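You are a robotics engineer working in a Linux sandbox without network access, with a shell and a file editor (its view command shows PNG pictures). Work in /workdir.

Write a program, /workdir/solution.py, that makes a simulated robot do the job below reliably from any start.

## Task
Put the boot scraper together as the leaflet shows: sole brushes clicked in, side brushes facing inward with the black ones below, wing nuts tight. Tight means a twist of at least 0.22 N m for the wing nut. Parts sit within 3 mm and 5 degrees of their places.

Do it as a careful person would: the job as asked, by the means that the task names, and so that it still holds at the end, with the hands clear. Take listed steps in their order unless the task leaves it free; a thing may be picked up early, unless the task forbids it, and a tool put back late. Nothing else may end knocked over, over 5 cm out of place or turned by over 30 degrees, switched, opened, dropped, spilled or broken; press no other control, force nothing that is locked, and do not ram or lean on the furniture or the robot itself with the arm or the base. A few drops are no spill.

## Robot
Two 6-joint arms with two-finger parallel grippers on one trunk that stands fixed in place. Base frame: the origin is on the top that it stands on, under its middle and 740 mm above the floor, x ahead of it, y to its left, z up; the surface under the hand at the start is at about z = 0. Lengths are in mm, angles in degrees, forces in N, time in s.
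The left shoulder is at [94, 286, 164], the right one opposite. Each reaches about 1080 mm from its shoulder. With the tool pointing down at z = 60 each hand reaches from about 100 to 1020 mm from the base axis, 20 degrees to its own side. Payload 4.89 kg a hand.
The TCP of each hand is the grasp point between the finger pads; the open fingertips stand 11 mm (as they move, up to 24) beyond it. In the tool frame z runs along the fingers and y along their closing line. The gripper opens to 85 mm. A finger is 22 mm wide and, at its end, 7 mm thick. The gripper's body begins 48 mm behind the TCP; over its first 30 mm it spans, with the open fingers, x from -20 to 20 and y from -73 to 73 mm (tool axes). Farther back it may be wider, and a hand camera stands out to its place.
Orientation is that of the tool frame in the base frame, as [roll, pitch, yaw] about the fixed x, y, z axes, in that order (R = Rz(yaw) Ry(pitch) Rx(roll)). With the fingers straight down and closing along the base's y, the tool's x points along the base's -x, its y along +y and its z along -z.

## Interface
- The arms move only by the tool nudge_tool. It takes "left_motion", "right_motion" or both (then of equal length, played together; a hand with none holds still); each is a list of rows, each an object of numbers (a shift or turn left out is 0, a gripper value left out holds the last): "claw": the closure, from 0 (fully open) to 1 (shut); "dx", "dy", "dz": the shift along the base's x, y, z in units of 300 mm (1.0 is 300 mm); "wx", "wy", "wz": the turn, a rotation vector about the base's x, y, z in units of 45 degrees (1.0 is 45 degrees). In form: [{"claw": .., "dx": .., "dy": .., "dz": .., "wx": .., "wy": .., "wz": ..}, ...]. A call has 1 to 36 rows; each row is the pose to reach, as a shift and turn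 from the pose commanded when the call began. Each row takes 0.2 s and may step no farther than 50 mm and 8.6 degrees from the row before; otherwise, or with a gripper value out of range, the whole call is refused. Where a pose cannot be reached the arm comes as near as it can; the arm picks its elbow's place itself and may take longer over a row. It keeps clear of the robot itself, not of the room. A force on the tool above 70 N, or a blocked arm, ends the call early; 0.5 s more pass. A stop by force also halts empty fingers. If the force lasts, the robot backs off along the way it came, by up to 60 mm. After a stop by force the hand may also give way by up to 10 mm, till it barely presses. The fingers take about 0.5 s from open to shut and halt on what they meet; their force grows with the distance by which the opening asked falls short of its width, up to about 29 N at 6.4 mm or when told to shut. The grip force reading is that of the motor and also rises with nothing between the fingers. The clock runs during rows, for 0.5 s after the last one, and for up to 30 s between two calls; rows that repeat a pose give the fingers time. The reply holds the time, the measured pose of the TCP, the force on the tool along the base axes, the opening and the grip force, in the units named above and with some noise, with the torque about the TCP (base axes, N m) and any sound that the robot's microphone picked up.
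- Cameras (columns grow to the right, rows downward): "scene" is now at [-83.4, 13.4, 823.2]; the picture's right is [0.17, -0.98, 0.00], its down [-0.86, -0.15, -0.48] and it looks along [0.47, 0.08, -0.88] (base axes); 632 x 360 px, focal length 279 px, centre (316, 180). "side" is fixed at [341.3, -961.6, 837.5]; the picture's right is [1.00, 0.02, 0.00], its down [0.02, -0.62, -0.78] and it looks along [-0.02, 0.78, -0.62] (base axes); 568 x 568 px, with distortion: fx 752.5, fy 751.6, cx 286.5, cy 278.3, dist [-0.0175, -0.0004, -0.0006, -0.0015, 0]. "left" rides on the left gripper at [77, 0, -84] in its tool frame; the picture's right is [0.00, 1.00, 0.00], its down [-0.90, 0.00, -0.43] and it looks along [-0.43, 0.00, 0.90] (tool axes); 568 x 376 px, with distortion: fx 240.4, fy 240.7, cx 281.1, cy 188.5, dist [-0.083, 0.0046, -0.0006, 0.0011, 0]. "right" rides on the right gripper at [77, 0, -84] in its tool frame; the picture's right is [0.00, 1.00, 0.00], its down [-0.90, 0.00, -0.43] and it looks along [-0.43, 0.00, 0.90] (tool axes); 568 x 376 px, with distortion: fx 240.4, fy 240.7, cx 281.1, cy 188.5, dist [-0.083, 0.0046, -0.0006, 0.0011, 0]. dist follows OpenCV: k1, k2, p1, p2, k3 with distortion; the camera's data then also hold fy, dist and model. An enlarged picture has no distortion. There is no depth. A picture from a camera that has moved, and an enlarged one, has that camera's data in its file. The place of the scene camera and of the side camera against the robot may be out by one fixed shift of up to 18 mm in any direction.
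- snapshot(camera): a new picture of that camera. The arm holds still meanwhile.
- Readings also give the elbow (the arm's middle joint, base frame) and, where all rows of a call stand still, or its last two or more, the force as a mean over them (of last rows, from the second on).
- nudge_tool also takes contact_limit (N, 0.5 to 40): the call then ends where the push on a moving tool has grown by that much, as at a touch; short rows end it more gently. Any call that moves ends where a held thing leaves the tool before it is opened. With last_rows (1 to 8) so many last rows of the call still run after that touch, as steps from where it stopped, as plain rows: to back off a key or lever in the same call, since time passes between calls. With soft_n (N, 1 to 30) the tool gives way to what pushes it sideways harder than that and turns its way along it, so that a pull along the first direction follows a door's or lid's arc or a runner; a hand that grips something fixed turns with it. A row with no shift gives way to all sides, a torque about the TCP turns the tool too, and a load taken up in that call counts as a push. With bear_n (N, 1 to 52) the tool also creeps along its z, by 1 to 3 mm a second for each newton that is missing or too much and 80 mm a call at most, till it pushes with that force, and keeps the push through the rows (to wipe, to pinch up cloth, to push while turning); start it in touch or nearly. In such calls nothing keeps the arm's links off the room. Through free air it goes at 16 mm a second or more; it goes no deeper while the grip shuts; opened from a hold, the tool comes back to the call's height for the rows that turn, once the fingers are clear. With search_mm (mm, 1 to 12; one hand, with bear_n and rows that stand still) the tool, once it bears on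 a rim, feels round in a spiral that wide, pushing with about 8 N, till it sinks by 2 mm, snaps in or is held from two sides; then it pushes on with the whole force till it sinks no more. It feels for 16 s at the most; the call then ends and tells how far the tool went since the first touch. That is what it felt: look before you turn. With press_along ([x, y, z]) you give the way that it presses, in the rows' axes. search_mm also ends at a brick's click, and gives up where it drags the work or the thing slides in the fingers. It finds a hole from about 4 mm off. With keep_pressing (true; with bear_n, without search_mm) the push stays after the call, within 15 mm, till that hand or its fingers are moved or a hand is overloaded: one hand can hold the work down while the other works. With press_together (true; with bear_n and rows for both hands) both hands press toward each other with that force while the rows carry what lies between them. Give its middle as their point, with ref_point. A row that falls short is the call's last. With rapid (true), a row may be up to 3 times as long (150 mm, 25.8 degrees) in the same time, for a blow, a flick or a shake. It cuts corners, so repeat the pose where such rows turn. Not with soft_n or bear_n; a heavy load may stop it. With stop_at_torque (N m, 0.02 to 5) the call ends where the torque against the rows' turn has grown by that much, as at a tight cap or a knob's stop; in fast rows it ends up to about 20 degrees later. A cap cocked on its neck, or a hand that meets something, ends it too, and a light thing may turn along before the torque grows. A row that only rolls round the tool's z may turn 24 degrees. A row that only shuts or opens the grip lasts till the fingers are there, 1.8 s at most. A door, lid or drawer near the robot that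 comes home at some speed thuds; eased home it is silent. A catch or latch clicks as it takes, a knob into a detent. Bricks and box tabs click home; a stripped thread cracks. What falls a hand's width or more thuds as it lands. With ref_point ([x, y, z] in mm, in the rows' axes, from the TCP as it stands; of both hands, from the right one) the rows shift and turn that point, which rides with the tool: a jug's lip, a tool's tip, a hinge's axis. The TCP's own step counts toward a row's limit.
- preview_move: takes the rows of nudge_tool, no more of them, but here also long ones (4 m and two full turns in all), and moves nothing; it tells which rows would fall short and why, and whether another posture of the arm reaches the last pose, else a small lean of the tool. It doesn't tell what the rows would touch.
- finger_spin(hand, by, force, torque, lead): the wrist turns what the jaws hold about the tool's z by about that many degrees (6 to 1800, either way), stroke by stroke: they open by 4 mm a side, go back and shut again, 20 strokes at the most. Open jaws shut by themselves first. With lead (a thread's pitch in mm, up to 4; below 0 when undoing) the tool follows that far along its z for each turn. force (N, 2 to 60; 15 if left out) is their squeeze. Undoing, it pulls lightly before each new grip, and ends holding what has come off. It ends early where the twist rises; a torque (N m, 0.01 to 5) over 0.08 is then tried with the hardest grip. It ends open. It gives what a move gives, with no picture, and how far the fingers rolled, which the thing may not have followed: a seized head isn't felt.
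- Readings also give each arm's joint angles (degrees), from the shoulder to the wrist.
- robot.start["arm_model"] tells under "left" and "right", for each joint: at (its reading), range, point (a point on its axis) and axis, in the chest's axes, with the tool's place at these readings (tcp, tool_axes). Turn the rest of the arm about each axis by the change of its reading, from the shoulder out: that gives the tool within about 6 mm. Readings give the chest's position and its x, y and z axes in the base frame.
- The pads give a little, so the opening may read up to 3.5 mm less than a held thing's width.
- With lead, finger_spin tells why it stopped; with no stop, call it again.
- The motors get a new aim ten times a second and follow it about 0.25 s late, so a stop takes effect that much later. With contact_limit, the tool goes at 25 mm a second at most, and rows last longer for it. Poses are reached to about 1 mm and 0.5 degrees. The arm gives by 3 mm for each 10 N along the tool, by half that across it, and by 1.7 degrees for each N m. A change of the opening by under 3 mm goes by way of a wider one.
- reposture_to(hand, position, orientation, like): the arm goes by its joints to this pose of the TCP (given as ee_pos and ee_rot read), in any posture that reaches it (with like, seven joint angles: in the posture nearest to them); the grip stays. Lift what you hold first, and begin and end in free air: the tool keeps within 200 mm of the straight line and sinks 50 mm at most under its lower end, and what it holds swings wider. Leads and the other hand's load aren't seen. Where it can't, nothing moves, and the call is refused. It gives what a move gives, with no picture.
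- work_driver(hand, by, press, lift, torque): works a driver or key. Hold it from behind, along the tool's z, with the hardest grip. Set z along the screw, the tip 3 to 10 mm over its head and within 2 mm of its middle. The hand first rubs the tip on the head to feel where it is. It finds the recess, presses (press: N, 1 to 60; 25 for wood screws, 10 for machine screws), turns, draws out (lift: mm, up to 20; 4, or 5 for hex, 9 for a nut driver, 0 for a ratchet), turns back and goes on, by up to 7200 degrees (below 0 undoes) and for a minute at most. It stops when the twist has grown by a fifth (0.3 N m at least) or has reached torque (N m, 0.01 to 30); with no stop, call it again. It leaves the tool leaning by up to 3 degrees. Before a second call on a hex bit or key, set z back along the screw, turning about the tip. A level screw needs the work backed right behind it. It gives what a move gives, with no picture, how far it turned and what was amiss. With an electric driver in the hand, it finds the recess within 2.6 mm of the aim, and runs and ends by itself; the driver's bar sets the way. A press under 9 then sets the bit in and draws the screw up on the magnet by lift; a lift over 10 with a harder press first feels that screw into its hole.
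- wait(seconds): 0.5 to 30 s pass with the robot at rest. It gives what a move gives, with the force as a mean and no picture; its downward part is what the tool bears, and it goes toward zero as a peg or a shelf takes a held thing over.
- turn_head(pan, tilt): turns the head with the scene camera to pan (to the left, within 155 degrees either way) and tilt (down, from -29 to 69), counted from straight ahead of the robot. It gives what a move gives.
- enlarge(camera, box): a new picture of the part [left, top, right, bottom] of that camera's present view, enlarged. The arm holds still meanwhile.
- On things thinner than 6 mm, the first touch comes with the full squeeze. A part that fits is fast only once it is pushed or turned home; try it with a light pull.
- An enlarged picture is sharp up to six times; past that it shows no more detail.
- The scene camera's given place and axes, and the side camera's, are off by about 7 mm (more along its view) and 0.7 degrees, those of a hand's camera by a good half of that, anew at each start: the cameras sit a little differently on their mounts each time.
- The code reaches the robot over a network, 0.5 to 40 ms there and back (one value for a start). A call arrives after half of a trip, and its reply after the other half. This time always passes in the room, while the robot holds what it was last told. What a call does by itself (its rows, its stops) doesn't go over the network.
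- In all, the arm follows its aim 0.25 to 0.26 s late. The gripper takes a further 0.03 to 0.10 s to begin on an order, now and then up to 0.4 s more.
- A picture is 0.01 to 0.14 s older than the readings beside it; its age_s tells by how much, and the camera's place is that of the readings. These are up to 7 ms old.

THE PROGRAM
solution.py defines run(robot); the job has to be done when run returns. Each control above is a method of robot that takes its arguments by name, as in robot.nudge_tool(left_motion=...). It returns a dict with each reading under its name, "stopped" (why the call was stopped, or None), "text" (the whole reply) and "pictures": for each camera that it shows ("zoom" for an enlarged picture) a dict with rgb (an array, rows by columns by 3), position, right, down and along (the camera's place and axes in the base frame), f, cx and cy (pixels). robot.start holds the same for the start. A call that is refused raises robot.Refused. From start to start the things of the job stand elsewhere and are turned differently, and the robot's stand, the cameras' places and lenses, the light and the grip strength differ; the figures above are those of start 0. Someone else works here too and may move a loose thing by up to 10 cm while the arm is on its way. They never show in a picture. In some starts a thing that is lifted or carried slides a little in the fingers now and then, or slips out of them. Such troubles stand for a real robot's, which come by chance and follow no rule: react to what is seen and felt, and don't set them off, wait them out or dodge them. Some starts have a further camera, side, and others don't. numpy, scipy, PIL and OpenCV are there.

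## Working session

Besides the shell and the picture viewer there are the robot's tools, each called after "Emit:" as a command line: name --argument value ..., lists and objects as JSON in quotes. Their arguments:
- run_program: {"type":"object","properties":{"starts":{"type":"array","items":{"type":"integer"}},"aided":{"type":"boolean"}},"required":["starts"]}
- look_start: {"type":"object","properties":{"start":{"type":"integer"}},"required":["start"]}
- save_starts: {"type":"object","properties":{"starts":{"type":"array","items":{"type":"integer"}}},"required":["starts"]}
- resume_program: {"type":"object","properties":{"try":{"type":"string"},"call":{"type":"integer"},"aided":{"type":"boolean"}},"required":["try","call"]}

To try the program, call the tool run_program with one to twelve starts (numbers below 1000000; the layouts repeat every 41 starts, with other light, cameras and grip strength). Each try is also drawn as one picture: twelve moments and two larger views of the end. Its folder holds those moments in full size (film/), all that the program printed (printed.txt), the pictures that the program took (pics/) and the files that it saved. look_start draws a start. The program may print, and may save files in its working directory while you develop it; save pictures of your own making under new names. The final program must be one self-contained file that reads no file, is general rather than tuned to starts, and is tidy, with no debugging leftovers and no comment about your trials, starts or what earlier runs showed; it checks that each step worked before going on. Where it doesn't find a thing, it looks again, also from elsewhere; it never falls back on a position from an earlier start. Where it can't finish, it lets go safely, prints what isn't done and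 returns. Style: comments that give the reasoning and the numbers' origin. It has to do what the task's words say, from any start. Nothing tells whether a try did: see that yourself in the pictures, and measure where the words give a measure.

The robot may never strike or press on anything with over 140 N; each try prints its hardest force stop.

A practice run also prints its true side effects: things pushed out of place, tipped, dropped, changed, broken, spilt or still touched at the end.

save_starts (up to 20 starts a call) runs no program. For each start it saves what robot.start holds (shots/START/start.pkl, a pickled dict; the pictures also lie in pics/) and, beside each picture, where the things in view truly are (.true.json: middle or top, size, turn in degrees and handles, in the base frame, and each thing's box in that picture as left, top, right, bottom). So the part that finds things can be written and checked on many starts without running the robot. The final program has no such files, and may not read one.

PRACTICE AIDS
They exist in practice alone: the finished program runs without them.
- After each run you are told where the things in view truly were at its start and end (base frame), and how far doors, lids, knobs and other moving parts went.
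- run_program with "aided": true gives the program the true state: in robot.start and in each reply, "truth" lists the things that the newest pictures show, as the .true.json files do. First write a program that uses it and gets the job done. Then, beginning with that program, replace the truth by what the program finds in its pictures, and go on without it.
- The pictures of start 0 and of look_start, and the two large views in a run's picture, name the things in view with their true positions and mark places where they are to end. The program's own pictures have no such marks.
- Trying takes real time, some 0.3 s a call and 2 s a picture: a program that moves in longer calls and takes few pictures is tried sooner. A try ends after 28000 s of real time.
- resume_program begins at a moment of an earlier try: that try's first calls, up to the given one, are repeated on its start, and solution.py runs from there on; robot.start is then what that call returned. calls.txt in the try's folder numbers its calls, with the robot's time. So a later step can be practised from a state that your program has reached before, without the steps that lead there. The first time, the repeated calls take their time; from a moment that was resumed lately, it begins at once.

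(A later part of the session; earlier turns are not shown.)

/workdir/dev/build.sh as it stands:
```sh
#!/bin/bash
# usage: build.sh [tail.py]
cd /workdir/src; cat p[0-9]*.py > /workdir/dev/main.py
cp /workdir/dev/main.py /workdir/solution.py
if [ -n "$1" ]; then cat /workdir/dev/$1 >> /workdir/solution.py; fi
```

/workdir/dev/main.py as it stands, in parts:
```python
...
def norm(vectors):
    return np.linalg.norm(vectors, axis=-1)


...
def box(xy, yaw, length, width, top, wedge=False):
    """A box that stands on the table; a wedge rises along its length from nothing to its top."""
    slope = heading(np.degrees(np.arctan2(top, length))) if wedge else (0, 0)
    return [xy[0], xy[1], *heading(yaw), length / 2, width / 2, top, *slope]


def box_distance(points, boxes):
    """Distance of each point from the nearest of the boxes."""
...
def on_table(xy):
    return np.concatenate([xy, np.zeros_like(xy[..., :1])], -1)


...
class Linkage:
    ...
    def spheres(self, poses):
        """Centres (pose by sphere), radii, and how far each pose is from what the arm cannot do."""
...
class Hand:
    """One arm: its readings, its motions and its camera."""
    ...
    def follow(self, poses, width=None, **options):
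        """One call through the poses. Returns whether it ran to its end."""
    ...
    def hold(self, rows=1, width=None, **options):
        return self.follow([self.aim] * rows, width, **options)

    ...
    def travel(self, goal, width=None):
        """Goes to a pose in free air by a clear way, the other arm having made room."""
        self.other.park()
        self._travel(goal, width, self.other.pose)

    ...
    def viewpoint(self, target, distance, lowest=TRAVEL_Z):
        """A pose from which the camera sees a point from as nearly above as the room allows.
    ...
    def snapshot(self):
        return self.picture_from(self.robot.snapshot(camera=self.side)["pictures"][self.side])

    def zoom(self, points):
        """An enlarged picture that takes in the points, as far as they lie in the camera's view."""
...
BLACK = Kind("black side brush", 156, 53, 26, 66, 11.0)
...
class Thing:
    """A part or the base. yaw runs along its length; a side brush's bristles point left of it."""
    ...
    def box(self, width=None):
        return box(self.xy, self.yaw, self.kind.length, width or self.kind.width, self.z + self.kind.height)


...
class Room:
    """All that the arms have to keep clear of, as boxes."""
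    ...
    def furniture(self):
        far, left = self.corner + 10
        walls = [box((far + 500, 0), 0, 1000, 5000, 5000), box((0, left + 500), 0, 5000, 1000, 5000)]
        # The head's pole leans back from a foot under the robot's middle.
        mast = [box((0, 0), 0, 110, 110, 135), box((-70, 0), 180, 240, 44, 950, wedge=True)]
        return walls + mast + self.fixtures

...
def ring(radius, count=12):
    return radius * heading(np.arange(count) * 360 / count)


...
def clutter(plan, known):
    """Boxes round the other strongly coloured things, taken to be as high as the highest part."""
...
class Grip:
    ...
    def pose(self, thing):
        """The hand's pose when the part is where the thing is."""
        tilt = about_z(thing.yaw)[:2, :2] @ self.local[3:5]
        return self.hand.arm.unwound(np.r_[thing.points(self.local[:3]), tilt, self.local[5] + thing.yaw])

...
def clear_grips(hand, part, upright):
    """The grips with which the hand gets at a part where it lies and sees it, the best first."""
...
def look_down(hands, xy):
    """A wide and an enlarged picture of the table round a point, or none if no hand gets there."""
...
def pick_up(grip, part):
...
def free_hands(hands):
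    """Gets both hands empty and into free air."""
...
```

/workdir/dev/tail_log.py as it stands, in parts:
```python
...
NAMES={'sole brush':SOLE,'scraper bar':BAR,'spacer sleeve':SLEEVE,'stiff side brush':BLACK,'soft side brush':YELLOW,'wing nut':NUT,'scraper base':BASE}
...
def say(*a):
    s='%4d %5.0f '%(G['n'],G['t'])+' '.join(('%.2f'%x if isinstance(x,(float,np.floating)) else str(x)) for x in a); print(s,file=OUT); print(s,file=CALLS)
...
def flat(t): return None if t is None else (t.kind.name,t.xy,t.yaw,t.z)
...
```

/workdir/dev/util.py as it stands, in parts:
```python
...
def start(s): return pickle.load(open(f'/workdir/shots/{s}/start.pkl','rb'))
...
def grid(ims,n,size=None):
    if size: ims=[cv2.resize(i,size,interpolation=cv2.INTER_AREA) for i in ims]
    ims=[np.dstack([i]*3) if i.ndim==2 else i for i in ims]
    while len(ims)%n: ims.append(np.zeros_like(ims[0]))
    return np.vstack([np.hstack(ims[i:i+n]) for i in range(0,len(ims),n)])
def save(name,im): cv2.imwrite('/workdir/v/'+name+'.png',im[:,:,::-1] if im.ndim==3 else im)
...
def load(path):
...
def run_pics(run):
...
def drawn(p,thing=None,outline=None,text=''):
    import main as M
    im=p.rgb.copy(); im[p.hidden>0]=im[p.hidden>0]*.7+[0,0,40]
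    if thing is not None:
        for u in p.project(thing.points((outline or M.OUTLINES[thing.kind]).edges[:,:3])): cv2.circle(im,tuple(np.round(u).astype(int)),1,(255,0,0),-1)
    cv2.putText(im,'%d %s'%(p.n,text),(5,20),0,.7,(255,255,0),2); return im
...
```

View /workdir/v/a.png

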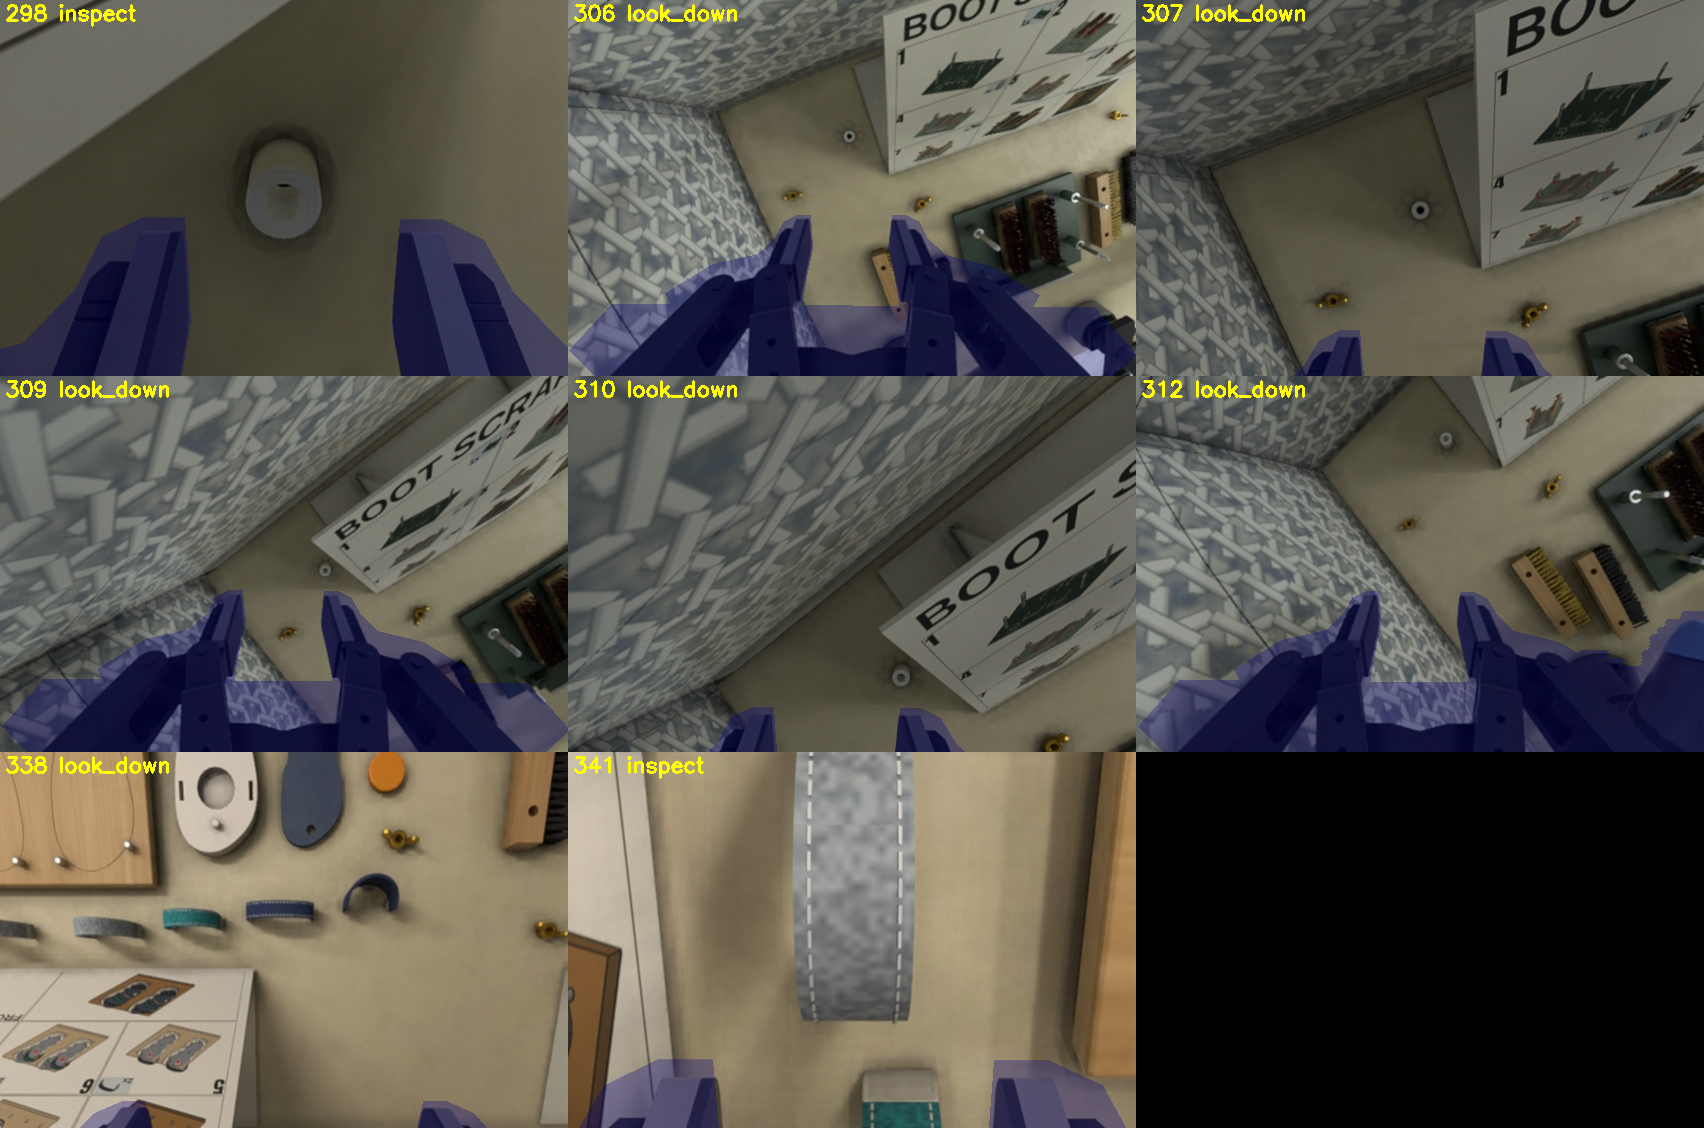

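```bash
cd /workdir/dev; cat >> util.py <<'E'
def restore(run,i,s):
    import main as M, itertools
    d=pickle.load(open(f'/workdir/runs/{run}/states.pkl','rb'))[i]
    K={k.name:k for k in list(M.KIT)+[M.BASE]}
    room=M.Room(); room.corner,room.fixtures,room.clutter=d['corner'],d['fixtures'],d['clutter']
    T=lambda v:M.Thing(K[v[0]],*v[1:])
    room.base=T(d['base']); room.loose=[T(v) for v in d['loose']]; A=list(itertools.chain(*M.STEPS)); room.filled=[A[i] for i in d['filled']]
    class R: pass
    R.start=start(s); R.start.setdefault('text','')
    L,Rr=M.Hand(R,'left',room),M.Hand(R,'right',room); L.other,Rr.other=Rr,L
    for h,v in zip((L,Rr),d['hands']): h.pose,h.aim,h.shunned=v['pose'],v['aim'],v['shunned']
    return room,(L,Rr),d
E
cat > t20.py <<'E'
import sys; from util import *; import main as M
np.set_printoptions(precision=1,suppress=True,linewidth=200)
for run,i,s,k in (('020_start11',2,11,0),('020_start14',0,14,1)):
    room,H,d=restore(run,i,s); h=H[k]; print(d['n'],h.pose,h.shunned)
    c,r,sl=h.arm.spheres(h.pose); 
    g=M.box_distance(c[0],room.furniture())-r
    print(sl,[(j,round(g[j],1),c[0,j]) for j in np.argsort(g)[:8] if j>5])
    c2,r2,_=h.other.arm.spheres(h.other.pose)
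    G=np.linalg.norm(c[0][:,None]-c2[0][None],axis=-1)-r[:,None]-r2; a,b=np.unravel_index(G.argmin(),G.shape); print('other',G.min(),a,b,c[0,a],c2[0,b])
    print([(p.kind.name,p.xy) for p in room.loose if np.linalg.norm(p.xy-h.pose[:2])<150])
E
python t20.py; grep -n "^ *13[0-9] " /workdir/runs/020_start14/calls.txt | cut -c1-200 | tail -3
```

```text
300 [571.8 387.   29.8 -10.7   6.   59.7] [array([572.6, 387.1,  28.7, -10.4,   6. ,  60. ])]
[210.8] [(np.int64(44), np.float64(6.6), array([617.6, 370.6,  71. ])), (np.int64(29), np.float64(7.3), array([462.1, 546.7, 281.5])), (np.int64(38), np.float64(11.8), array([542.6, 337.7, 151.8])), (np.int64(46), np.float64(12.0), array([595.5, 372. ,  25. ])), (np.int64(42), np.float64(15.2), array([622.5, 377.2, 108.1])), (np.int64(41), np.float64(19.6), array([581.7, 404.6, 122.6])), (np.int64(40), np.float64(27.1), array([585.9, 412.1, 161.7])), (np.int64(28), np.float64(28.6), array([467.5, 527.4, 281.5]))]
other 425.4572058984286 5 5 [100.6 275.6 164.2] [  81.2 -271.5  164.2]
[('wing nut', array([507.1, 514.6])), ('sleeve', array([570.9, 384.2]))]
139 [262.6 464.   59.7  12.5  -7.  207.4] [array([263.4, 465. ,  30.7,  12.6,  -7. , 207.4])]
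[58.9] [(np.int64(44), np.float64(25.2), array([235. , 496.8, 106.9])), (np.int64(13), np.float64(30.9), array([  32.4, -104.9,  332. ])), (np.int64(14), np.float64(32.1), array([ 46.8, -66.9, 356. ])), (np.int64(42), np.float64(34.5), array([230. , 489.5, 143.9])), (np.int64(18), np.float64(35.9), array([ 52.9, -25.7, 380. ])), (np.int64(46), np.float64(36.5), array([250.1, 489.5,  58.7])), (np.int64(38), np.float64(42.2), array([321.5, 476.8, 180.3])), (np.int64(15), np.float64(52.0), array([ 61.3, -28.9, 380. ]))]
other 48.719893349155655 32 7 [195.5 312.1 267.3] [ 66.9 281.4 208.6]
[('sole brush', array([265.2, 468.3])), ('yellow side brush', array([272. , 350.2]))]
137:137 178.5 s enlarge
138:138 180.8 s nudge_tool
139:139 182.3 s nudge_tool
```

```bash
cd /workdir/runs; awk '$1>=130 && $1<=160' 020_start14/all.txt | cut -c1-160; cd ../dev; python - <<'E'
from util import *
im=cv2.imread('/workdir/start0/pics/000_side.png')[:,:,::-1]
P=run_pics('020_start14')
ims=[cv2.resize(drawn(p,None,None,p.tag),(568,376)) for p in P if 137<=p.n<=152]
print(len(ims))
a=cv2.resize(im[60:248,250:534],(568,376),interpolation=cv2.INTER_CUBIC)
save('a',grid(ims[:5]+[a],3))
E
```

```text
   130 156.5 l r6 {'bear_n': 10} [308.8, 98.5, 42.1] [180.0, 0.0, -90.2] F [1.1, -1.3, 7.8] M [-0.04, 0.19, 0.0] w 35.7  
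 130   156   click True 0.01
   131 157.8 l r1  [308.9, 98.6, 42.0] [179.8, -0.1, -90.2] F [0.4, 0.2, -0.1] M [-0.02, 0.03, 0.06] w 44.1  
   132 161.2 l r14  [307.5, 100.3, 177.3] [-179.7, 0.2, -90.2] F [0.2, -0.1, -0.4] M [-0.03, -0.02, -0.01] w 44.1  
 132   161 FITTED sole brush (31, 21)
 132   161 PICK right sole brush [264.3 468.6] local [ -3.1  -2.1  30.7   8.  -12.  180. ] open 57 cost 28.00
   133 166.2 l r12  [307.9, 322.2, 616.4] [-179.7, 0.5, -179.7] F [-0.5, 0.2, 0.5] M [-0.02, 0.03, -0.03] w 44.1  
   134 170.7 r r20  [276.2, 243.5, 302.7] [-169.9, 0.2, -32.2] F [-0.6, -0.2, -0.6] M [-0.02, 0.03, -0.01] w 57.2  
   135 174.3 r r15  [263.0, 464.9, 180.4] [-171.7, -11.7, 25.1] F [0.4, 0.0, -0.4] M [0.03, 0.02, 0.03] w 57.2  
   136 178.4 r r12 {'contact_limit': 7.0} [262.5, 464.5, 101.1] [-171.7, -11.7, 25.1] F [0.5, 0.6, 0.0] M [0.01, 0.02, -0.01] w 57.2  
 137   178   inspect [ 0.9 -0.3] 1.23 true-est [0.7 1.1] dz 0.0 yaw -1.4 tilt 0
   138 180.8 r r7 {'contact_limit': 7.0} [263.2, 464.7, 71.3] [-171.7, -11.7, 26.6] F [-0.2, 0.7, 0.1] M [0.02, -0.03, -0.02] w 57.2  
   139 182.3 r r8 {'contact_limit': 7.0} [262.6, 464.0, 59.7] [-172.0, -11.9, 26.6] F [-0.1, 1.2, 0.9] M [-0.01, -0.04, -0.02] w 57.2 stopped in row 3 (right ha
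 139   182 TROUBLE in pick_up : the hand met something
   140 183.2 r r1  [262.6, 464.0, 59.6] [-172.0, -11.9, 26.6] F [-0.7, -0.5, -0.2] M [0.02, 0.0, -0.02] w 64.9  
   141 186.3 r r13  [262.3, 464.5, 181.2] [-172.0, -11.9, 26.6] F [0.0, -0.8, 0.1] M [0.0, 0.02, -0.01] w 64.9  
 141   186 search sole brush [265.2 468.3]
   142 191.2 r r20  [297.8, -112.1, 504.7] [179.5, 3.9, -126.0] F [-0.6, -0.5, 0.7] M [0.0, -0.01, 0.04] w 64.9  
   143 193.1 r r7  [309.7, -319.6, 619.6] [179.8, 0.1, 179.9] F [2.5, 0.2, 0.2] M [0.0, 0.08, -0.01] w 64.9  
   144 196.9 l r16  [290.7, 421.5, 317.4] [-180.0, -13.0, 119.7] F [-0.4, -0.5, -0.1] M [0.03, 0.0, -0.04] w 44.1  
 146   197   known [(333, 469, 0.91)]
 146   197 PICK right sole brush [332.8 469.2] local [ -3.1  -2.1  30.7   8.  -12.    0. ] open 57 cost 28.00
   147 202.1 l r8  [306.7, 323.8, 617.3] [179.9, 0.7, 179.6] F [0.3, -0.2, -0.5] M [0.01, -0.02, -0.01] w 44.1  
   148 205.4 r r11  [319.5, 77.2, 347.8] [-179.7, 0.1, 179.9] F [0.1, 1.0, -0.6] M [0.03, 0.01, -0.01] w 57.3  
   149 209.5 r r18  [331.2, 467.4, 180.2] [172.0, 12.0, -155.8] F [0.0, -0.8, -1.2] M [-0.02, -0.01, -0.04] w 57.3  
   150 213.7 r r12 {'contact_limit': 7.0} [331.2, 467.2, 100.8] [171.9, 12.0, -155.8] F [0.2, 0.1, -0.1] M [0.0, 0.02, 0.01] w 57.3  
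 151   214   inspect [-1.6 -2.4] -0.17 true-est [ 1.6 -0.6] dz 0.0 yaw 1.0 tilt 0
   152 216.1 r r7 {'contact_limit': 7.0} [330.2, 464.4, 70.4] [171.9, 12.0, -155.8] F [0.4, -0.1, -0.2] M [0.0, 0.03, 0.02] w 57.3  
   153 216.8 r r1  [329.8, 463.9, 70.7] [171.9, 12.0, -155.8] F [0.1, 0.0, -1.2] M [0.02, 0.02, 0.01] w 57.3  
   154 219.5 r r8 {'contact_limit': 7.0} [329.6, 465.0, 30.8] [171.9, 12.0, -155.8] F [-0.1, 0.0, 0.3] M [0.0, 0.01, 0.03] w 57.3  
   155 220.2 r r1  [330.5, 464.4, 30.8] [171.9, 12.0, -155.8] F [-0.1, -0.1, 0.6] M [0.01, -0.03, 0.01] w 57.3  
   156 220.9 r r1  [329.3, 463.0, 30.6] [171.9, 12.0, -155.8] F [0.0, -0.3, -0.2] M [0.02, 0.02, 0.01] w 57.3  
   157 221.7 r r1  [329.2, 464.5, 30.5] [172.0, 12.0, -155.8] F [-0.5, -0.2, -0.2] M [0.0, 0.0, -0.01] w 57.3  
   158 222.4 r r1  [328.9, 463.4, 30.3] [172.0, 12.0, -156.3] F [-1.1, -0.2, -0.1] M [0.03, -0.02, -0.01] w 57.3  
   159 223.2 r r1  [329.3, 463.4, 30.2] [172.0, 12.0, -155.8] F [-1.5, -0.3, -1.3] M [0.01, 0.0, 0.0] w 57.3  
   160 224.3 r r1  [329.5, 463.4, 31.5] [171.7, 11.6, -155.9] F [0.7, 0.6, 1.6] M [-0.03, 0.05, 0.01] w 37.0  
4
```

View /workdir/v/a.png

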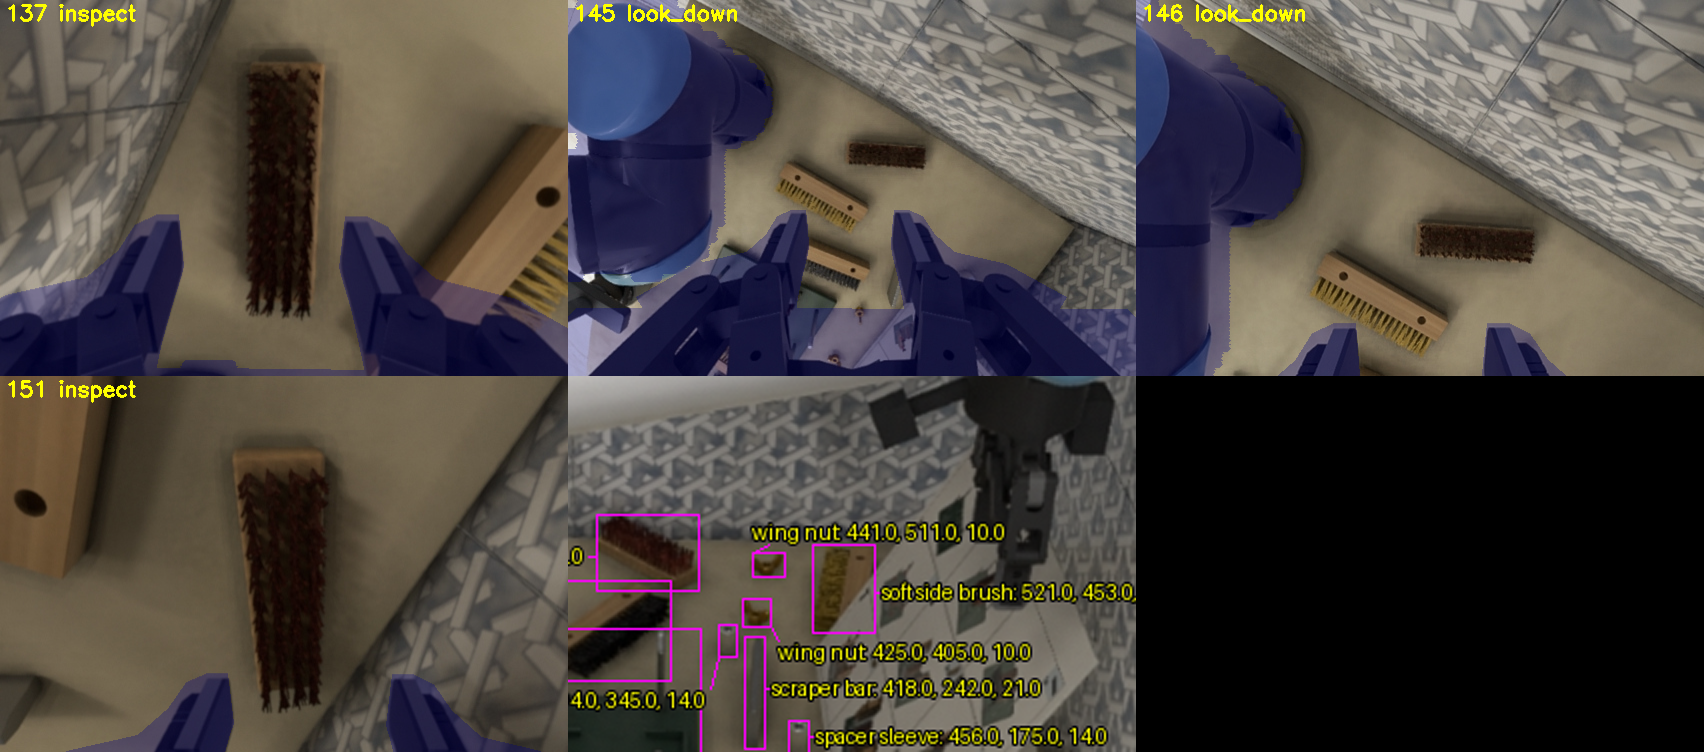

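```bash
cd /workdir/runs; grep -i -A3 "PICK.*sleeve\|TROUBLE\|thread" 020_start12/log.txt | cut -c1-160 | grep -v "^--"; echo; grep -A30 "TROUBLE.*wing nut has slipped" 020_start13/log.txt | cut -c1-160;  grep -B6 "TROUBLE.*wing nut has slipped" 020_start13/all.txt | cut -c1-160
```

```text
 192   267 PICK left sleeve [517.8  -5.3] local [ 0.   0.  28.3  0.   0.   0. ] open 36 cost 0.00
 195   276   inspect [0.9 1. ] 0.00 true-est [ 0.3 -0.7] dz 0.0 yaw 0.0 tilt 0
 202   284   in hand [0.58 1.17 0.   0.64] w 18.00 true-est [ 0.3 -0.2] dz 0.0 yaw 0.0 tilt 0
 208   292   base [ 0.8 -0.5] 0.03 true-est [ 0.6 -0.6] dz -0.3 yaw 0.1 tilt 0
 221   314   thread True 53.50 calls 6
 223   318 FITTED sleeve (np.float64(-95.0), np.float64(65.0))
 223   318 PICK left sleeve [433.8 121.3] local [ 0.   0.  28.3  0.   0.   0. ] open 36 cost 0.00
 226   325   inspect [-0.7 -0.3] 0.00 true-est [-0.1 -1. ] dz 0.0 yaw 0.0 tilt 0
 231   332   in hand [0.25 0.12 0.   0.61] w 18.00 true-est [-0.1  0.4] dz 0.0 yaw 0.0 tilt 0
 236   338   base [-0.6  0.4] 0.00 true-est [ 1.3 -1. ] dz -0.3 yaw 0.1 tilt 0
 247   357   thread True 53.60 calls 6
 249   362 FITTED sleeve (np.float64(95.0), np.float64(-35.0))
 249   362 PICK left sleeve [385.7 678.1] local [ 0.   0.  28.3  0.   0.  45. ] open 36 cost 29.58
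 252   371   inspect [ 0.4 -0.7] 0.00 true-est [-0.4 -0.2] dz 0.0 yaw 0.0 tilt 0
 255   377 TROUBLE in pick_up : the fingers did not close on the sleeve
 257   382 search sleeve [386.1 677.4]
 261   388   known [(287, 661, 1.0), (608, 529, 0.88)]
 261   388 PICK left sleeve [286.7 661.1] local [ 0.   0.  28.3  0.   0.   0. ] open 36 cost 0.00
 264   397   inspect [ 0.4 -0.1] 0.00 true-est [-0.1 -0.1] dz 0.0 yaw 0.0 tilt 0
 270   404   in hand [0.17 0.12 0.   0.62] w 17.60 true-est [-0.1  0.1] dz -0.0 yaw 0.0 tilt 0
 276   411   base [-0.1 -0.6] -0.03 true-est [ 1.4 -0.4] dz -0.3 yaw 0.2 tilt 0
 286   430   thread True 56.20 calls 5
 288   434 FITTED sleeve (np.float64(95.0), np.float64(65.0))
 288   434 PICK left sleeve [608.  528.8] local [  0.9   3.3  28.7 -11.6   3.1  75. ] open 36 cost 30.40
 292   445   inspect [-0.7 -0.7] 0.00 true-est [-1.2  0. ] dz 0.0 yaw 0.0 tilt 0
 303   474 PUT [470. 256.]
 303   474 PICK right sleeve [470. 256.] local [ 0.   0.  28.3  0.   0.  75. ] open 36 cost 0.00
 307   487   inspect [-1.4 -0.3] 0.00 true-est [-0.5 -0.6] dz 0.0 yaw 0.0 tilt 0
 316   497   in hand [-0.16  0.43  0.    0.6 ] w 16.90 true-est [-0.8  0.4] dz 0.0 yaw 0.0 tilt 0
 320   504   base [0.7 0.8] 0.04 true-est [ 0.6 -1.2] dz -0.3 yaw 0.1 tilt 0
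 331   522   thread True 53.70 calls 4
 333   526 FITTED sleeve (np.float64(-95.0), np.float64(-35.0))
 333   526 PICK right black side brush [322.4  18.2] local [ 0.   0.  31.5  0.   0.   0. ] open 66 cost 0.00
 336   533   inspect [-0.4 -2.1] 0.16 true-est [ 0.1 -0.1] dz 0.0 yaw 0.1 tilt 0

 687  1076 TROUBLE in pick_up : the wing nut has slipped out of the fingers
 689  1079 search wing nut [646.8 353.9]
 692  1081   known [(377, 486, 1.0), (669, 378, 0.78)]
 692  1081 PICK left wing nut [668.6 377.7] local [  9.    3.3  30.2 -12.3  33.8 200. ] open 34 cost 68.53
 696  1093 TROUBLE in inspect : the wing nut is not where it was
 698  1096 search wing nut [668.6 377.7]
 713  1112   known [(377, 486, 1.0), (666, 378, 0.56)]
 713  1112 PICK left wing nut [376.7 486.1] local [  0.    6.   28.4 -24.    0.  270. ] open 56 cost 69.00
 717  1125   inspect [0.1 0.6] 6.49 true-est [ 0.3 -0.1] dz -0.5 yaw -7.8 tilt 0
 728  1158 PUT [295. 256.]
 728  1158 PICK left wing nut [295. 256.] local [ 0.   0.  27.3  0.   0.   0. ] open 34 cost 0.00
 731  1166   inspect [0.3 0.1] -6.76 true-est [-0.1 -0.3] dz -0.5 yaw -1.2 tilt 0
 735  1172   in hand [-0.2   0.17 -1.81  0.42] w 17.00 true-est [-0.1 -0.3] dz -0.5 yaw -1.4 tilt 1
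 739  1179   base [-1.3  0.5] -0.09 true-est [ 2.3 -0.4] dz -0.7 yaw -0.2 tilt 0
 742  1184   in hand [-0.38  0.33 -0.56  0.39] w 17.00 true-est [0.4 0.5] dz -0.5 yaw -1.1 tilt 1
 746  1191   start nut True 99.20
 818  1287   tight 10.40 0.54
 820  1290 FITTED wing nut (np.float64(95.0), np.float64(-35.0))
 820  1290 TROUBLE in advance : no wing nut can be got at
 820  1290 search wing nut [665.8 378.3]
 859  1341   known [(394, 152, 0.5)]
 859  1341 TROUBLE in advance : no wing nut can be got at
 859  1341 ENOUGH
 859  1341 END cpu 100.57 real 1411.88 pics 203
   683 1071.1 l r1  [648.4, 353.0, 28.1] [-179.8, 0.1, 140.8] F [-0.7, 0.3, 0.4] M [0.0, 0.01, -0.04] w 33.9  
   684 1071.9 l r1  [648.5, 353.5, 26.8] [179.9, 0.0, 141.1] F [-0.5, -0.2, -0.1] M [-0.01, 0.01, -0.02] w 33.9  
   685 1072.8 l r1  [648.6, 353.5, 26.8] [179.9, 0.0, 141.1] F [0.2, 0.6, -0.2] M [0.01, -0.02, 0.01] w 16.1  
 686  1073   in hand [-0.44 -0.51  0.56  0.3 ] w 16.10 true-est [-0.1  0.6] dz -0.5 yaw 0.9 tilt 0
   687 1076.5 l r14  [646.7, 354.0, 164.8] [179.7, 0.2, 141.1] F [-0.4, 0.9, -0.3] M [0.0, 0.01, -0.01] w 0.0 stopped in row 14 (left hand): the held thing left
 687  1076    ! [] stopped in row 14 (left hand): the held thing left the tool; the commanded pose is now the measured one
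 687  1076 TROUBLE in pick_up : the wing nut has slipped out of the fingers
```

```bash
cd /workdir/dev; cat tail_log.py > tail_drop.py; cat >> tail_drop.py <<'E'
def assemble(hands):
    room=hands[0].room; rng=np.random.default_rng(int(room.base.xy.sum()))
    for part in sorted(room.loose,key=lambda p:-p.kind.length):
        if part.kind in (BLACK,): continue
        try:
            picks=[g for h in hands for g in clear_grips(h,part,False)[:1]]
            if not picks: continue
            grip=min(picks,key=lambda g:g.cost+5*g.hand.parked); hand=grip.hand
            pick_up(grip,part)
            hand.grip=None
            hand.follow([hand.aim+[0,0,0,0,0,0],hand.aim+np.r_[rng.normal(0,6,2),0,0,0,0],hand.aim+np.r_[rng.normal(0,10,2),0,0,0,0]],hand.width+6)
            hand.hold(5,60)
            G['tag']='dropped'; G['arg']=flat(part); hand.snapshot()
            c=[t for t in G['truth'] if NAMES.get(t['name']) is part.kind and not any(norm(np.array(t['centre'][:2])-o.xy)<8 for o in room.loose)]
            t=min(c,key=lambda t:norm(np.array(t['centre'][:2])-part.xy)) if c else None
            say('DROP',part.kind.name,part.xy,t and {k:t[k] for k in t if k not in('name','box','handles')})
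            if t:
                c=np.array(t['centre'],float); G['arg']=c
                look_down(hands,c[:2])
                G['tag']='close'
                for h in (hand,):
                    f=h.viewpoint(c,190,130)
                    if f is not None: h.travel(f[0]); h.zoom(c+on_table(ring(part.kind.length/2+25)))
                room.clutter.append(box(c[:2],t['yaw'],*t['size'][:2],40))
        except Trouble as e:
            say('skip',e); free_hands(hands)
E
./build.sh tail_drop.py
```

```text
(no output)
```

Emit:
run_program --starts '[1,7,8,10]' --aided true

```text
start 1: the program ran to its end; ended at 477 s after 300 calls; force stops 0; side effects: bs floor1 was dropped, not set down; bs side11 was dropped, not set down; bs floor0 was dropped, not set down; bs bar was dropped, not set down; picture: runs/021_start1/film.png
truly, at the start (base frame, mm): scraper base middle [279.0, 276.0, 50.0], turned -95.0 degrees; scraper bar middle [475.0, 301.0, 21.0], turned -64.0 degrees; stiff side brush middle [328.0, 457.0, 13.0], turned -85.0 degrees; soft side brush middle [327.0, 545.0, 13.0], turned -83.0 degrees; stiff side brush middle [265.0, 24.0, 13.0], turned 89.0 degrees; soft side brush middle [316.0, 104.0, 13.0], turned 90.0 degrees; spacer sleeve middle [497.0, 422.0, 14.0], turned -148.0 degrees; spacer sleeve middle [346.0, 667.0, 14.0], turned 152.0 degrees; spacer sleeve middle [517.0, -100.0, 14.0], turned -175.0 degrees; spacer sleeve middle [460.0, 70.0, 14.0], turned -38.0 degrees; sole brush middle [302.0, -57.0, 18.0], turned -86.0 degrees; wing nut middle [474.0, 471.0, 10.0], turned -33.0 degrees; wing nut middle [498.0, 552.0, 10.0], turned 26.0 degrees; wing nut middle [405.0, 6.0, 10.0], turned -101.0 degrees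; wing nut middle [419.0, -54.0, 10.0], turned 145.0 degrees; leaflet middle [629.0, 280.0, 133.0], turned -90.0 degrees
truly, at the end (base frame, mm): scraper base middle [279.0, 276.0, 50.0], turned -95.0 degrees; scraper bar middle [474.0, 301.0, 21.0], turned -64.0 degrees; stiff side brush middle [328.0, 457.0, 13.0], turned -85.0 degrees; soft side brush middle [324.0, 561.0, 13.0], turned -80.0 degrees; stiff side brush middle [264.0, 16.0, 13.0], turned 85.0 degrees; soft side brush middle [318.0, 80.0, 13.0], turned -99.0 degrees; spacer sleeve middle [497.0, 421.0, 14.0], turned -142.0 degrees; spacer sleeve middle [346.0, 669.0, 14.0], turned 137.0 degrees; spacer sleeve middle [517.0, -101.0, 14.0], turned -162.0 degrees; spacer sleeve middle [459.0, 71.0, 14.0], turned -25.0 degrees; sole brush middle [116.0, 627.0, 18.0], turned -16.0 degrees; sole brush middle [301.0, -57.0, 18.0], turned -86.0 degrees; wing nut middle [473.0, 470.0, 10.0], turned -34.0 degrees; wing nut middle [497.0, 551.0, 10.0], turned 26.0 degrees; wing nut middle [403.0, 7.0, 10.0], turned -101.0 degrees; wing nut middle [418.0, -54.0, 10.0], turned 145.0 degrees
The boot scraper is put together.

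start 7: the program ran to its end; ended at 547 s after 333 calls; force stops 0; side effects: bs side10 was dropped, not set down; bs floor0 was dropped, not set down; bs side11 was dropped, not set down; bs bar was dropped, not set down; picture: runs/021_start7/film.png
truly, at the start (base frame, mm): scraper base middle [242.0, 85.0, 50.0], turned -15.0 degrees; scraper bar middle [452.0, 87.0, 21.0], turned 74.0 degrees; stiff side brush middle [300.0, 262.0, 13.0], turned -93.0 degrees; soft side brush middle [302.0, 344.0, 13.0], turned -95.0 degrees; stiff side brush middle [326.0, -195.0, 13.0], turned 93.0 degrees; soft side brush middle [282.0, -115.0, 13.0], turned 91.0 degrees; spacer sleeve middle [414.0, 276.0, 14.0], turned -134.0 degrees; spacer sleeve middle [493.0, 305.0, 14.0], turned 57.0 degrees; spacer sleeve middle [498.0, -38.0, 14.0], turned -19.0 degrees; spacer sleeve middle [667.0, -200.0, 14.0], turned 138.0 degrees; sole brush middle [312.0, 411.0, 18.0], turned -90.0 degrees; sole brush middle [249.0, -290.0, 18.0], turned -91.0 degrees; wing nut middle [395.0, 489.0, 10.0], turned 104.0 degrees; wing nut middle [584.0, 397.0, 10.0], turned 147.0 degrees; wing nut middle [538.0, -177.0, 10.0], turned -22.0 degrees; wing nut middle [484.0, -281.0, 10.0], turned -41.0 degrees
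truly, at the end (base frame, mm): scraper base middle [242.0, 85.0, 50.0], turned -15.0 degrees; scraper bar middle [453.0, 91.0, 21.0], turned 75.0 degrees; stiff side brush middle [300.0, 260.0, 13.0], turned -93.0 degrees; soft side brush middle [303.0, 319.0, 13.0], turned 85.0 degrees; stiff side brush middle [326.0, -195.0, 13.0], turned 93.0 degrees; soft side brush middle [276.0, -63.0, 13.0], turned -103.0 degrees; spacer sleeve middle [414.0, 275.0, 14.0], turned -131.0 degrees; spacer sleeve middle [493.0, 305.0, 14.0], turned 62.0 degrees; spacer sleeve middle [498.0, -38.0, 14.0], turned -28.0 degrees; spacer sleeve middle [666.0, -200.0, 14.0], turned 146.0 degrees; sole brush middle [312.0, 411.0, 18.0], turned -90.0 degrees; sole brush middle [240.0, -280.0, 18.0], turned -107.0 degrees; wing nut middle [395.0, 487.0, 10.0], turned 103.0 degrees; wing nut middle [582.0, 395.0, 10.0], turned 147.0 degrees; wing nut middle [538.0, -176.0, 10.0], turned -33.0 degrees; wing nut middle [484.0, -281.0, 10.0], turned -45.0 degrees
The boot scraper is put together.

start 8: the program ran to its end; ended at 514 s after 320 calls; force stops 0; side effects: bs floor1 was dropped, not set down; bs bar was dropped, not set down; bs floor0 was dropped, not set down; bs side10 was dropped, not set down; picture: runs/021_start8/film.png
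truly, at the start (base frame, mm): scraper base middle [304.0, 86.0, 50.0], turned 7.0 degrees; scraper bar middle [476.0, 65.0, 21.0], turned -79.0 degrees; stiff side brush middle [265.0, 250.0, 13.0], turned -83.0 degrees; soft side brush middle [294.0, 359.0, 13.0], turned -67.0 degrees; stiff side brush middle [353.0, -172.0, 13.0], turned 88.0 degrees; soft side brush middle [295.0, -88.0, 13.0], turned 98.0 degrees; spacer sleeve middle [487.0, 162.0, 14.0], turned 73.0 degrees; spacer sleeve middle [451.0, 423.0, 14.0], turned 174.0 degrees; spacer sleeve middle [479.0, -68.0, 14.0], turned -152.0 degrees; spacer sleeve middle [586.0, -233.0, 14.0], turned -38.0 degrees; sole brush middle [407.0, 505.0, 18.0], turned 80.0 degrees; sole brush middle [220.0, -283.0, 18.0], turned -79.0 degrees; wing nut middle [538.0, 457.0, 10.0], turned 5.0 degrees; wing nut middle [499.0, 356.0, 10.0], turned -133.0 degrees; wing nut middle [348.0, -269.0, 10.0], turned -127.0 degrees; wing nut middle [629.0, -212.0, 10.0], turned -97.0 degrees
truly, at the end (base frame, mm): scraper base middle [304.0, 86.0, 50.0], turned 7.0 degrees; scraper bar middle [477.0, 66.0, 21.0], turned -80.0 degrees; stiff side brush middle [265.0, 245.0, 13.0], turned -86.0 degrees; soft side brush middle [317.0, 314.0, 13.0], turned 89.0 degrees; stiff side brush middle [353.0, -172.0, 13.0], turned 88.0 degrees; soft side brush middle [252.0, -72.0, 13.0], turned 98.0 degrees; spacer sleeve middle [489.0, 163.0, 14.0], turned 68.0 degrees; spacer sleeve middle [469.0, 402.0, 8.0], turned 12.0 degrees; spacer sleeve middle [479.0, -67.0, 14.0], turned -144.0 degrees; spacer sleeve middle [587.0, -233.0, 14.0], turned -23.0 degrees; sole brush middle [388.0, 441.0, 18.0], turned 61.0 degrees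; sole brush middle [230.0, -387.0, 21.0], turned 101.0 degrees; wing nut middle [505.0, 444.0, 8.0], turned -165.0 degrees; wing nut middle [499.0, 357.0, 10.0], turned -133.0 degrees; wing nut middle [327.0, -253.0, 7.0], turned -126.0 degrees; wing nut middle [630.0, -213.0, 10.0], turned -83.0 degrees
The boot scraper is put together.

start 10: the program ran to its end; ended at 534 s after 329 calls; force stops 0; side effects: bs bar was dropped, not set down; bs side11 was dropped, not set down; bs floor0 was dropped, not set down; bs side10 was dropped, not set down; bs floor1 was dropped, not set down; picture: runs/021_start10/film.png
truly, at the start (base frame, mm): scraper base middle [317.0, 87.0, 50.0], turned -89.0 degrees; scraper bar middle [453.0, 111.0, 21.0], turned -90.0 degrees; stiff side brush middle [310.0, 262.0, 13.0], turned -87.0 degrees; soft side brush middle [242.0, 371.0, 13.0], turned -76.0 degrees; stiff side brush middle [308.0, -171.0, 13.0], turned 90.0 degrees; soft side brush middle [312.0, -91.0, 13.0], turned 90.0 degrees; spacer sleeve middle [455.0, 268.0, 14.0], turned 124.0 degrees; spacer sleeve middle [626.0, 339.0, 14.0], turned -7.0 degrees; spacer sleeve middle [433.0, -224.0, 14.0], turned -126.0 degrees; spacer sleeve middle [445.0, -103.0, 14.0], turned -142.0 degrees; sole brush middle [320.0, 465.0, 18.0], turned -91.0 degrees; sole brush middle [270.0, -249.0, 18.0], turned -106.0 degrees; wing nut middle [374.0, 351.0, 10.0], turned 24.0 degrees; wing nut middle [427.0, 335.0, 10.0], turned -104.0 degrees; wing nut middle [551.0, -255.0, 10.0], turned 169.0 degrees; wing nut middle [462.0, -52.0, 10.0], turned 59.0 degrees
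truly, at the end (base frame, mm): scraper base middle [317.0, 87.0, 50.0], turned -89.0 degrees; scraper bar middle [453.0, 111.0, 21.0], turned -89.0 degrees; stiff side brush middle [310.0, 262.0, 13.0], turned -87.0 degrees; soft side brush middle [253.0, 322.0, 13.0], turned 106.0 degrees; stiff side brush middle [308.0, -171.0, 13.0], turned 90.0 degrees; soft side brush middle [314.0, -105.0, 13.0], turned 89.0 degrees; spacer sleeve middle [454.0, 270.0, 14.0], turned 138.0 degrees; spacer sleeve middle [626.0, 340.0, 14.0], turned -7.0 degrees; spacer sleeve middle [433.0, -224.0, 14.0], turned -106.0 degrees; spacer sleeve middle [445.0, -103.0, 14.0], turned -154.0 degrees; sole brush middle [339.0, 457.0, 18.0], turned 108.0 degrees; sole brush middle [269.0, -250.0, 18.0], turned -106.0 degrees; wing nut middle [374.0, 351.0, 10.0], turned 24.0 degrees; wing nut middle [427.0, 334.0, 10.0], turned -104.0 degrees; wing nut middle [550.0, -255.0, 10.0], turned 169.0 degrees; wing nut middle [458.0, -50.0, 10.0], turned 59.0 degrees
The boot scraper is put together.
```

```bash
cd /workdir/runs; grep -h "DROP" 021_*/log.txt | grep -v "'tilt': 0" | grep "tilt\|None" | cut -c1-330; grep -h "DROP" 021_start1/log.txt | head -2 | cut -c1-330; cd ../dev; python - <<'E'
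from util import *
ims=[]
for r in (1,7,8,10):
    P=run_pics('021_start%d'%r)
    for p in P:
        if p.tag=='close':
            t=min(p.meta['truth'],key=lambda t:np.linalg.norm(np.array(t['centre'])-p.arg))
            if t.get('tilt',0)>2: ims.append(cv2.resize(drawn(p,None,None,'%d tilt %s'%(r,t.get('tilt'))),(426,282)))
print(len(ims)); save('a',grid(ims,4))
E
```

```text
  81    95 DROP yellow side brush [316.2 104.9] {'centre': [318.0, 80.0, 13.0], 'size': [53.0, 156.0, 26.0], 'yaw': -99.0, 'tilt': 177, 'foot_top_z': [-1.0, 27.0]}
 100   131 DROP yellow side brush [326.3 544.9] {'centre': [324.0, 561.0, 13.0], 'size': [53.0, 156.0, 26.0], 'yaw': -80.0, 'tilt': 3, 'foot_top_z': [-1.0, 27.0]}
  83   107 DROP yellow side brush [312.5 -89.8] {'centre': [314.0, -105.0, 13.0], 'size': [53.0, 156.0, 26.0], 'yaw': 89.0, 'tilt': 3, 'foot_top_z': [-1.0, 27.0]}
 105   148 DROP yellow side brush [243.  372.3] {'centre': [253.0, 322.0, 13.0], 'size': [53.0, 156.0, 26.0], 'yaw': 106.0, 'tilt': 177, 'foot_top_z': [-1.0, 27.0]}
 124   186 DROP sole brush [320.3 465. ] {'centre': [339.0, 457.0, 18.0], 'size': [36.0, 130.0, 36.0], 'yaw': 108.0, 'tilt': 96, 'foot_top_z': [-2.0, 37.0]}
  92   110 DROP yellow side brush [ 281.6 -113.8] {'centre': [276.0, -63.0, 13.0], 'size': [53.0, 156.0, 26.0], 'yaw': -103.0, 'tilt': 177, 'foot_top_z': [-1.0, 27.0]}
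 112   149 DROP yellow side brush [301.2 344.4] {'centre': [303.0, 319.0, 13.0], 'size': [53.0, 156.0, 26.0], 'yaw': 85.0, 'tilt': 177, 'foot_top_z': [-1.0, 27.0]}
  99   136 DROP yellow side brush [293.6 359.5] {'centre': [317.0, 314.0, 13.0], 'size': [53.0, 156.0, 26.0], 'yaw': 89.0, 'tilt': 177, 'foot_top_z': [-1.0, 27.0]}
 121   177 DROP sole brush [ 218.  -278.2] {'centre': [230.0, -387.0, 21.0], 'size': [36.0, 130.0, 36.0], 'yaw': 101.0, 'tilt': 111, 'foot_top_z': [-2.0, 45.0]}
 206   320 DROP wing nut [ 347.2 -269.1] {'centre': [327.0, -253.0, 7.0], 'size': [39.0, 17.0, 21.0], 'yaw': -126.0, 'tilt': 122, 'foot_top_z': [-5.0, 20.0]}
 226   350 DROP wing nut [537.9 457.2] {'centre': [505.0, 444.0, 8.0], 'size': [39.0, 17.0, 21.0], 'yaw': -165.0, 'tilt': 90, 'foot_top_z': [-6.0, 22.0]}
  81    95 DROP yellow side brush [316.2 104.9] {'centre': [318.0, 80.0, 13.0], 'size': [53.0, 156.0, 26.0], 'yaw': -99.0, 'tilt': 177, 'foot_top_z': [-1.0, 27.0]}
 100   131 DROP yellow side brush [326.3 544.9] {'centre': [324.0, 561.0, 13.0], 'size': [53.0, 156.0, 26.0], 'yaw': -80.0, 'tilt': 3, 'foot_top_z': [-1.0, 27.0]}Traceback (most recent call last):
  File "<stdin>", line 7, in <module>
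  File "<stdin>", line 7, in <lambda>
ValueError: operands could not be broadcast together with shapes (3,) (2,) 
```

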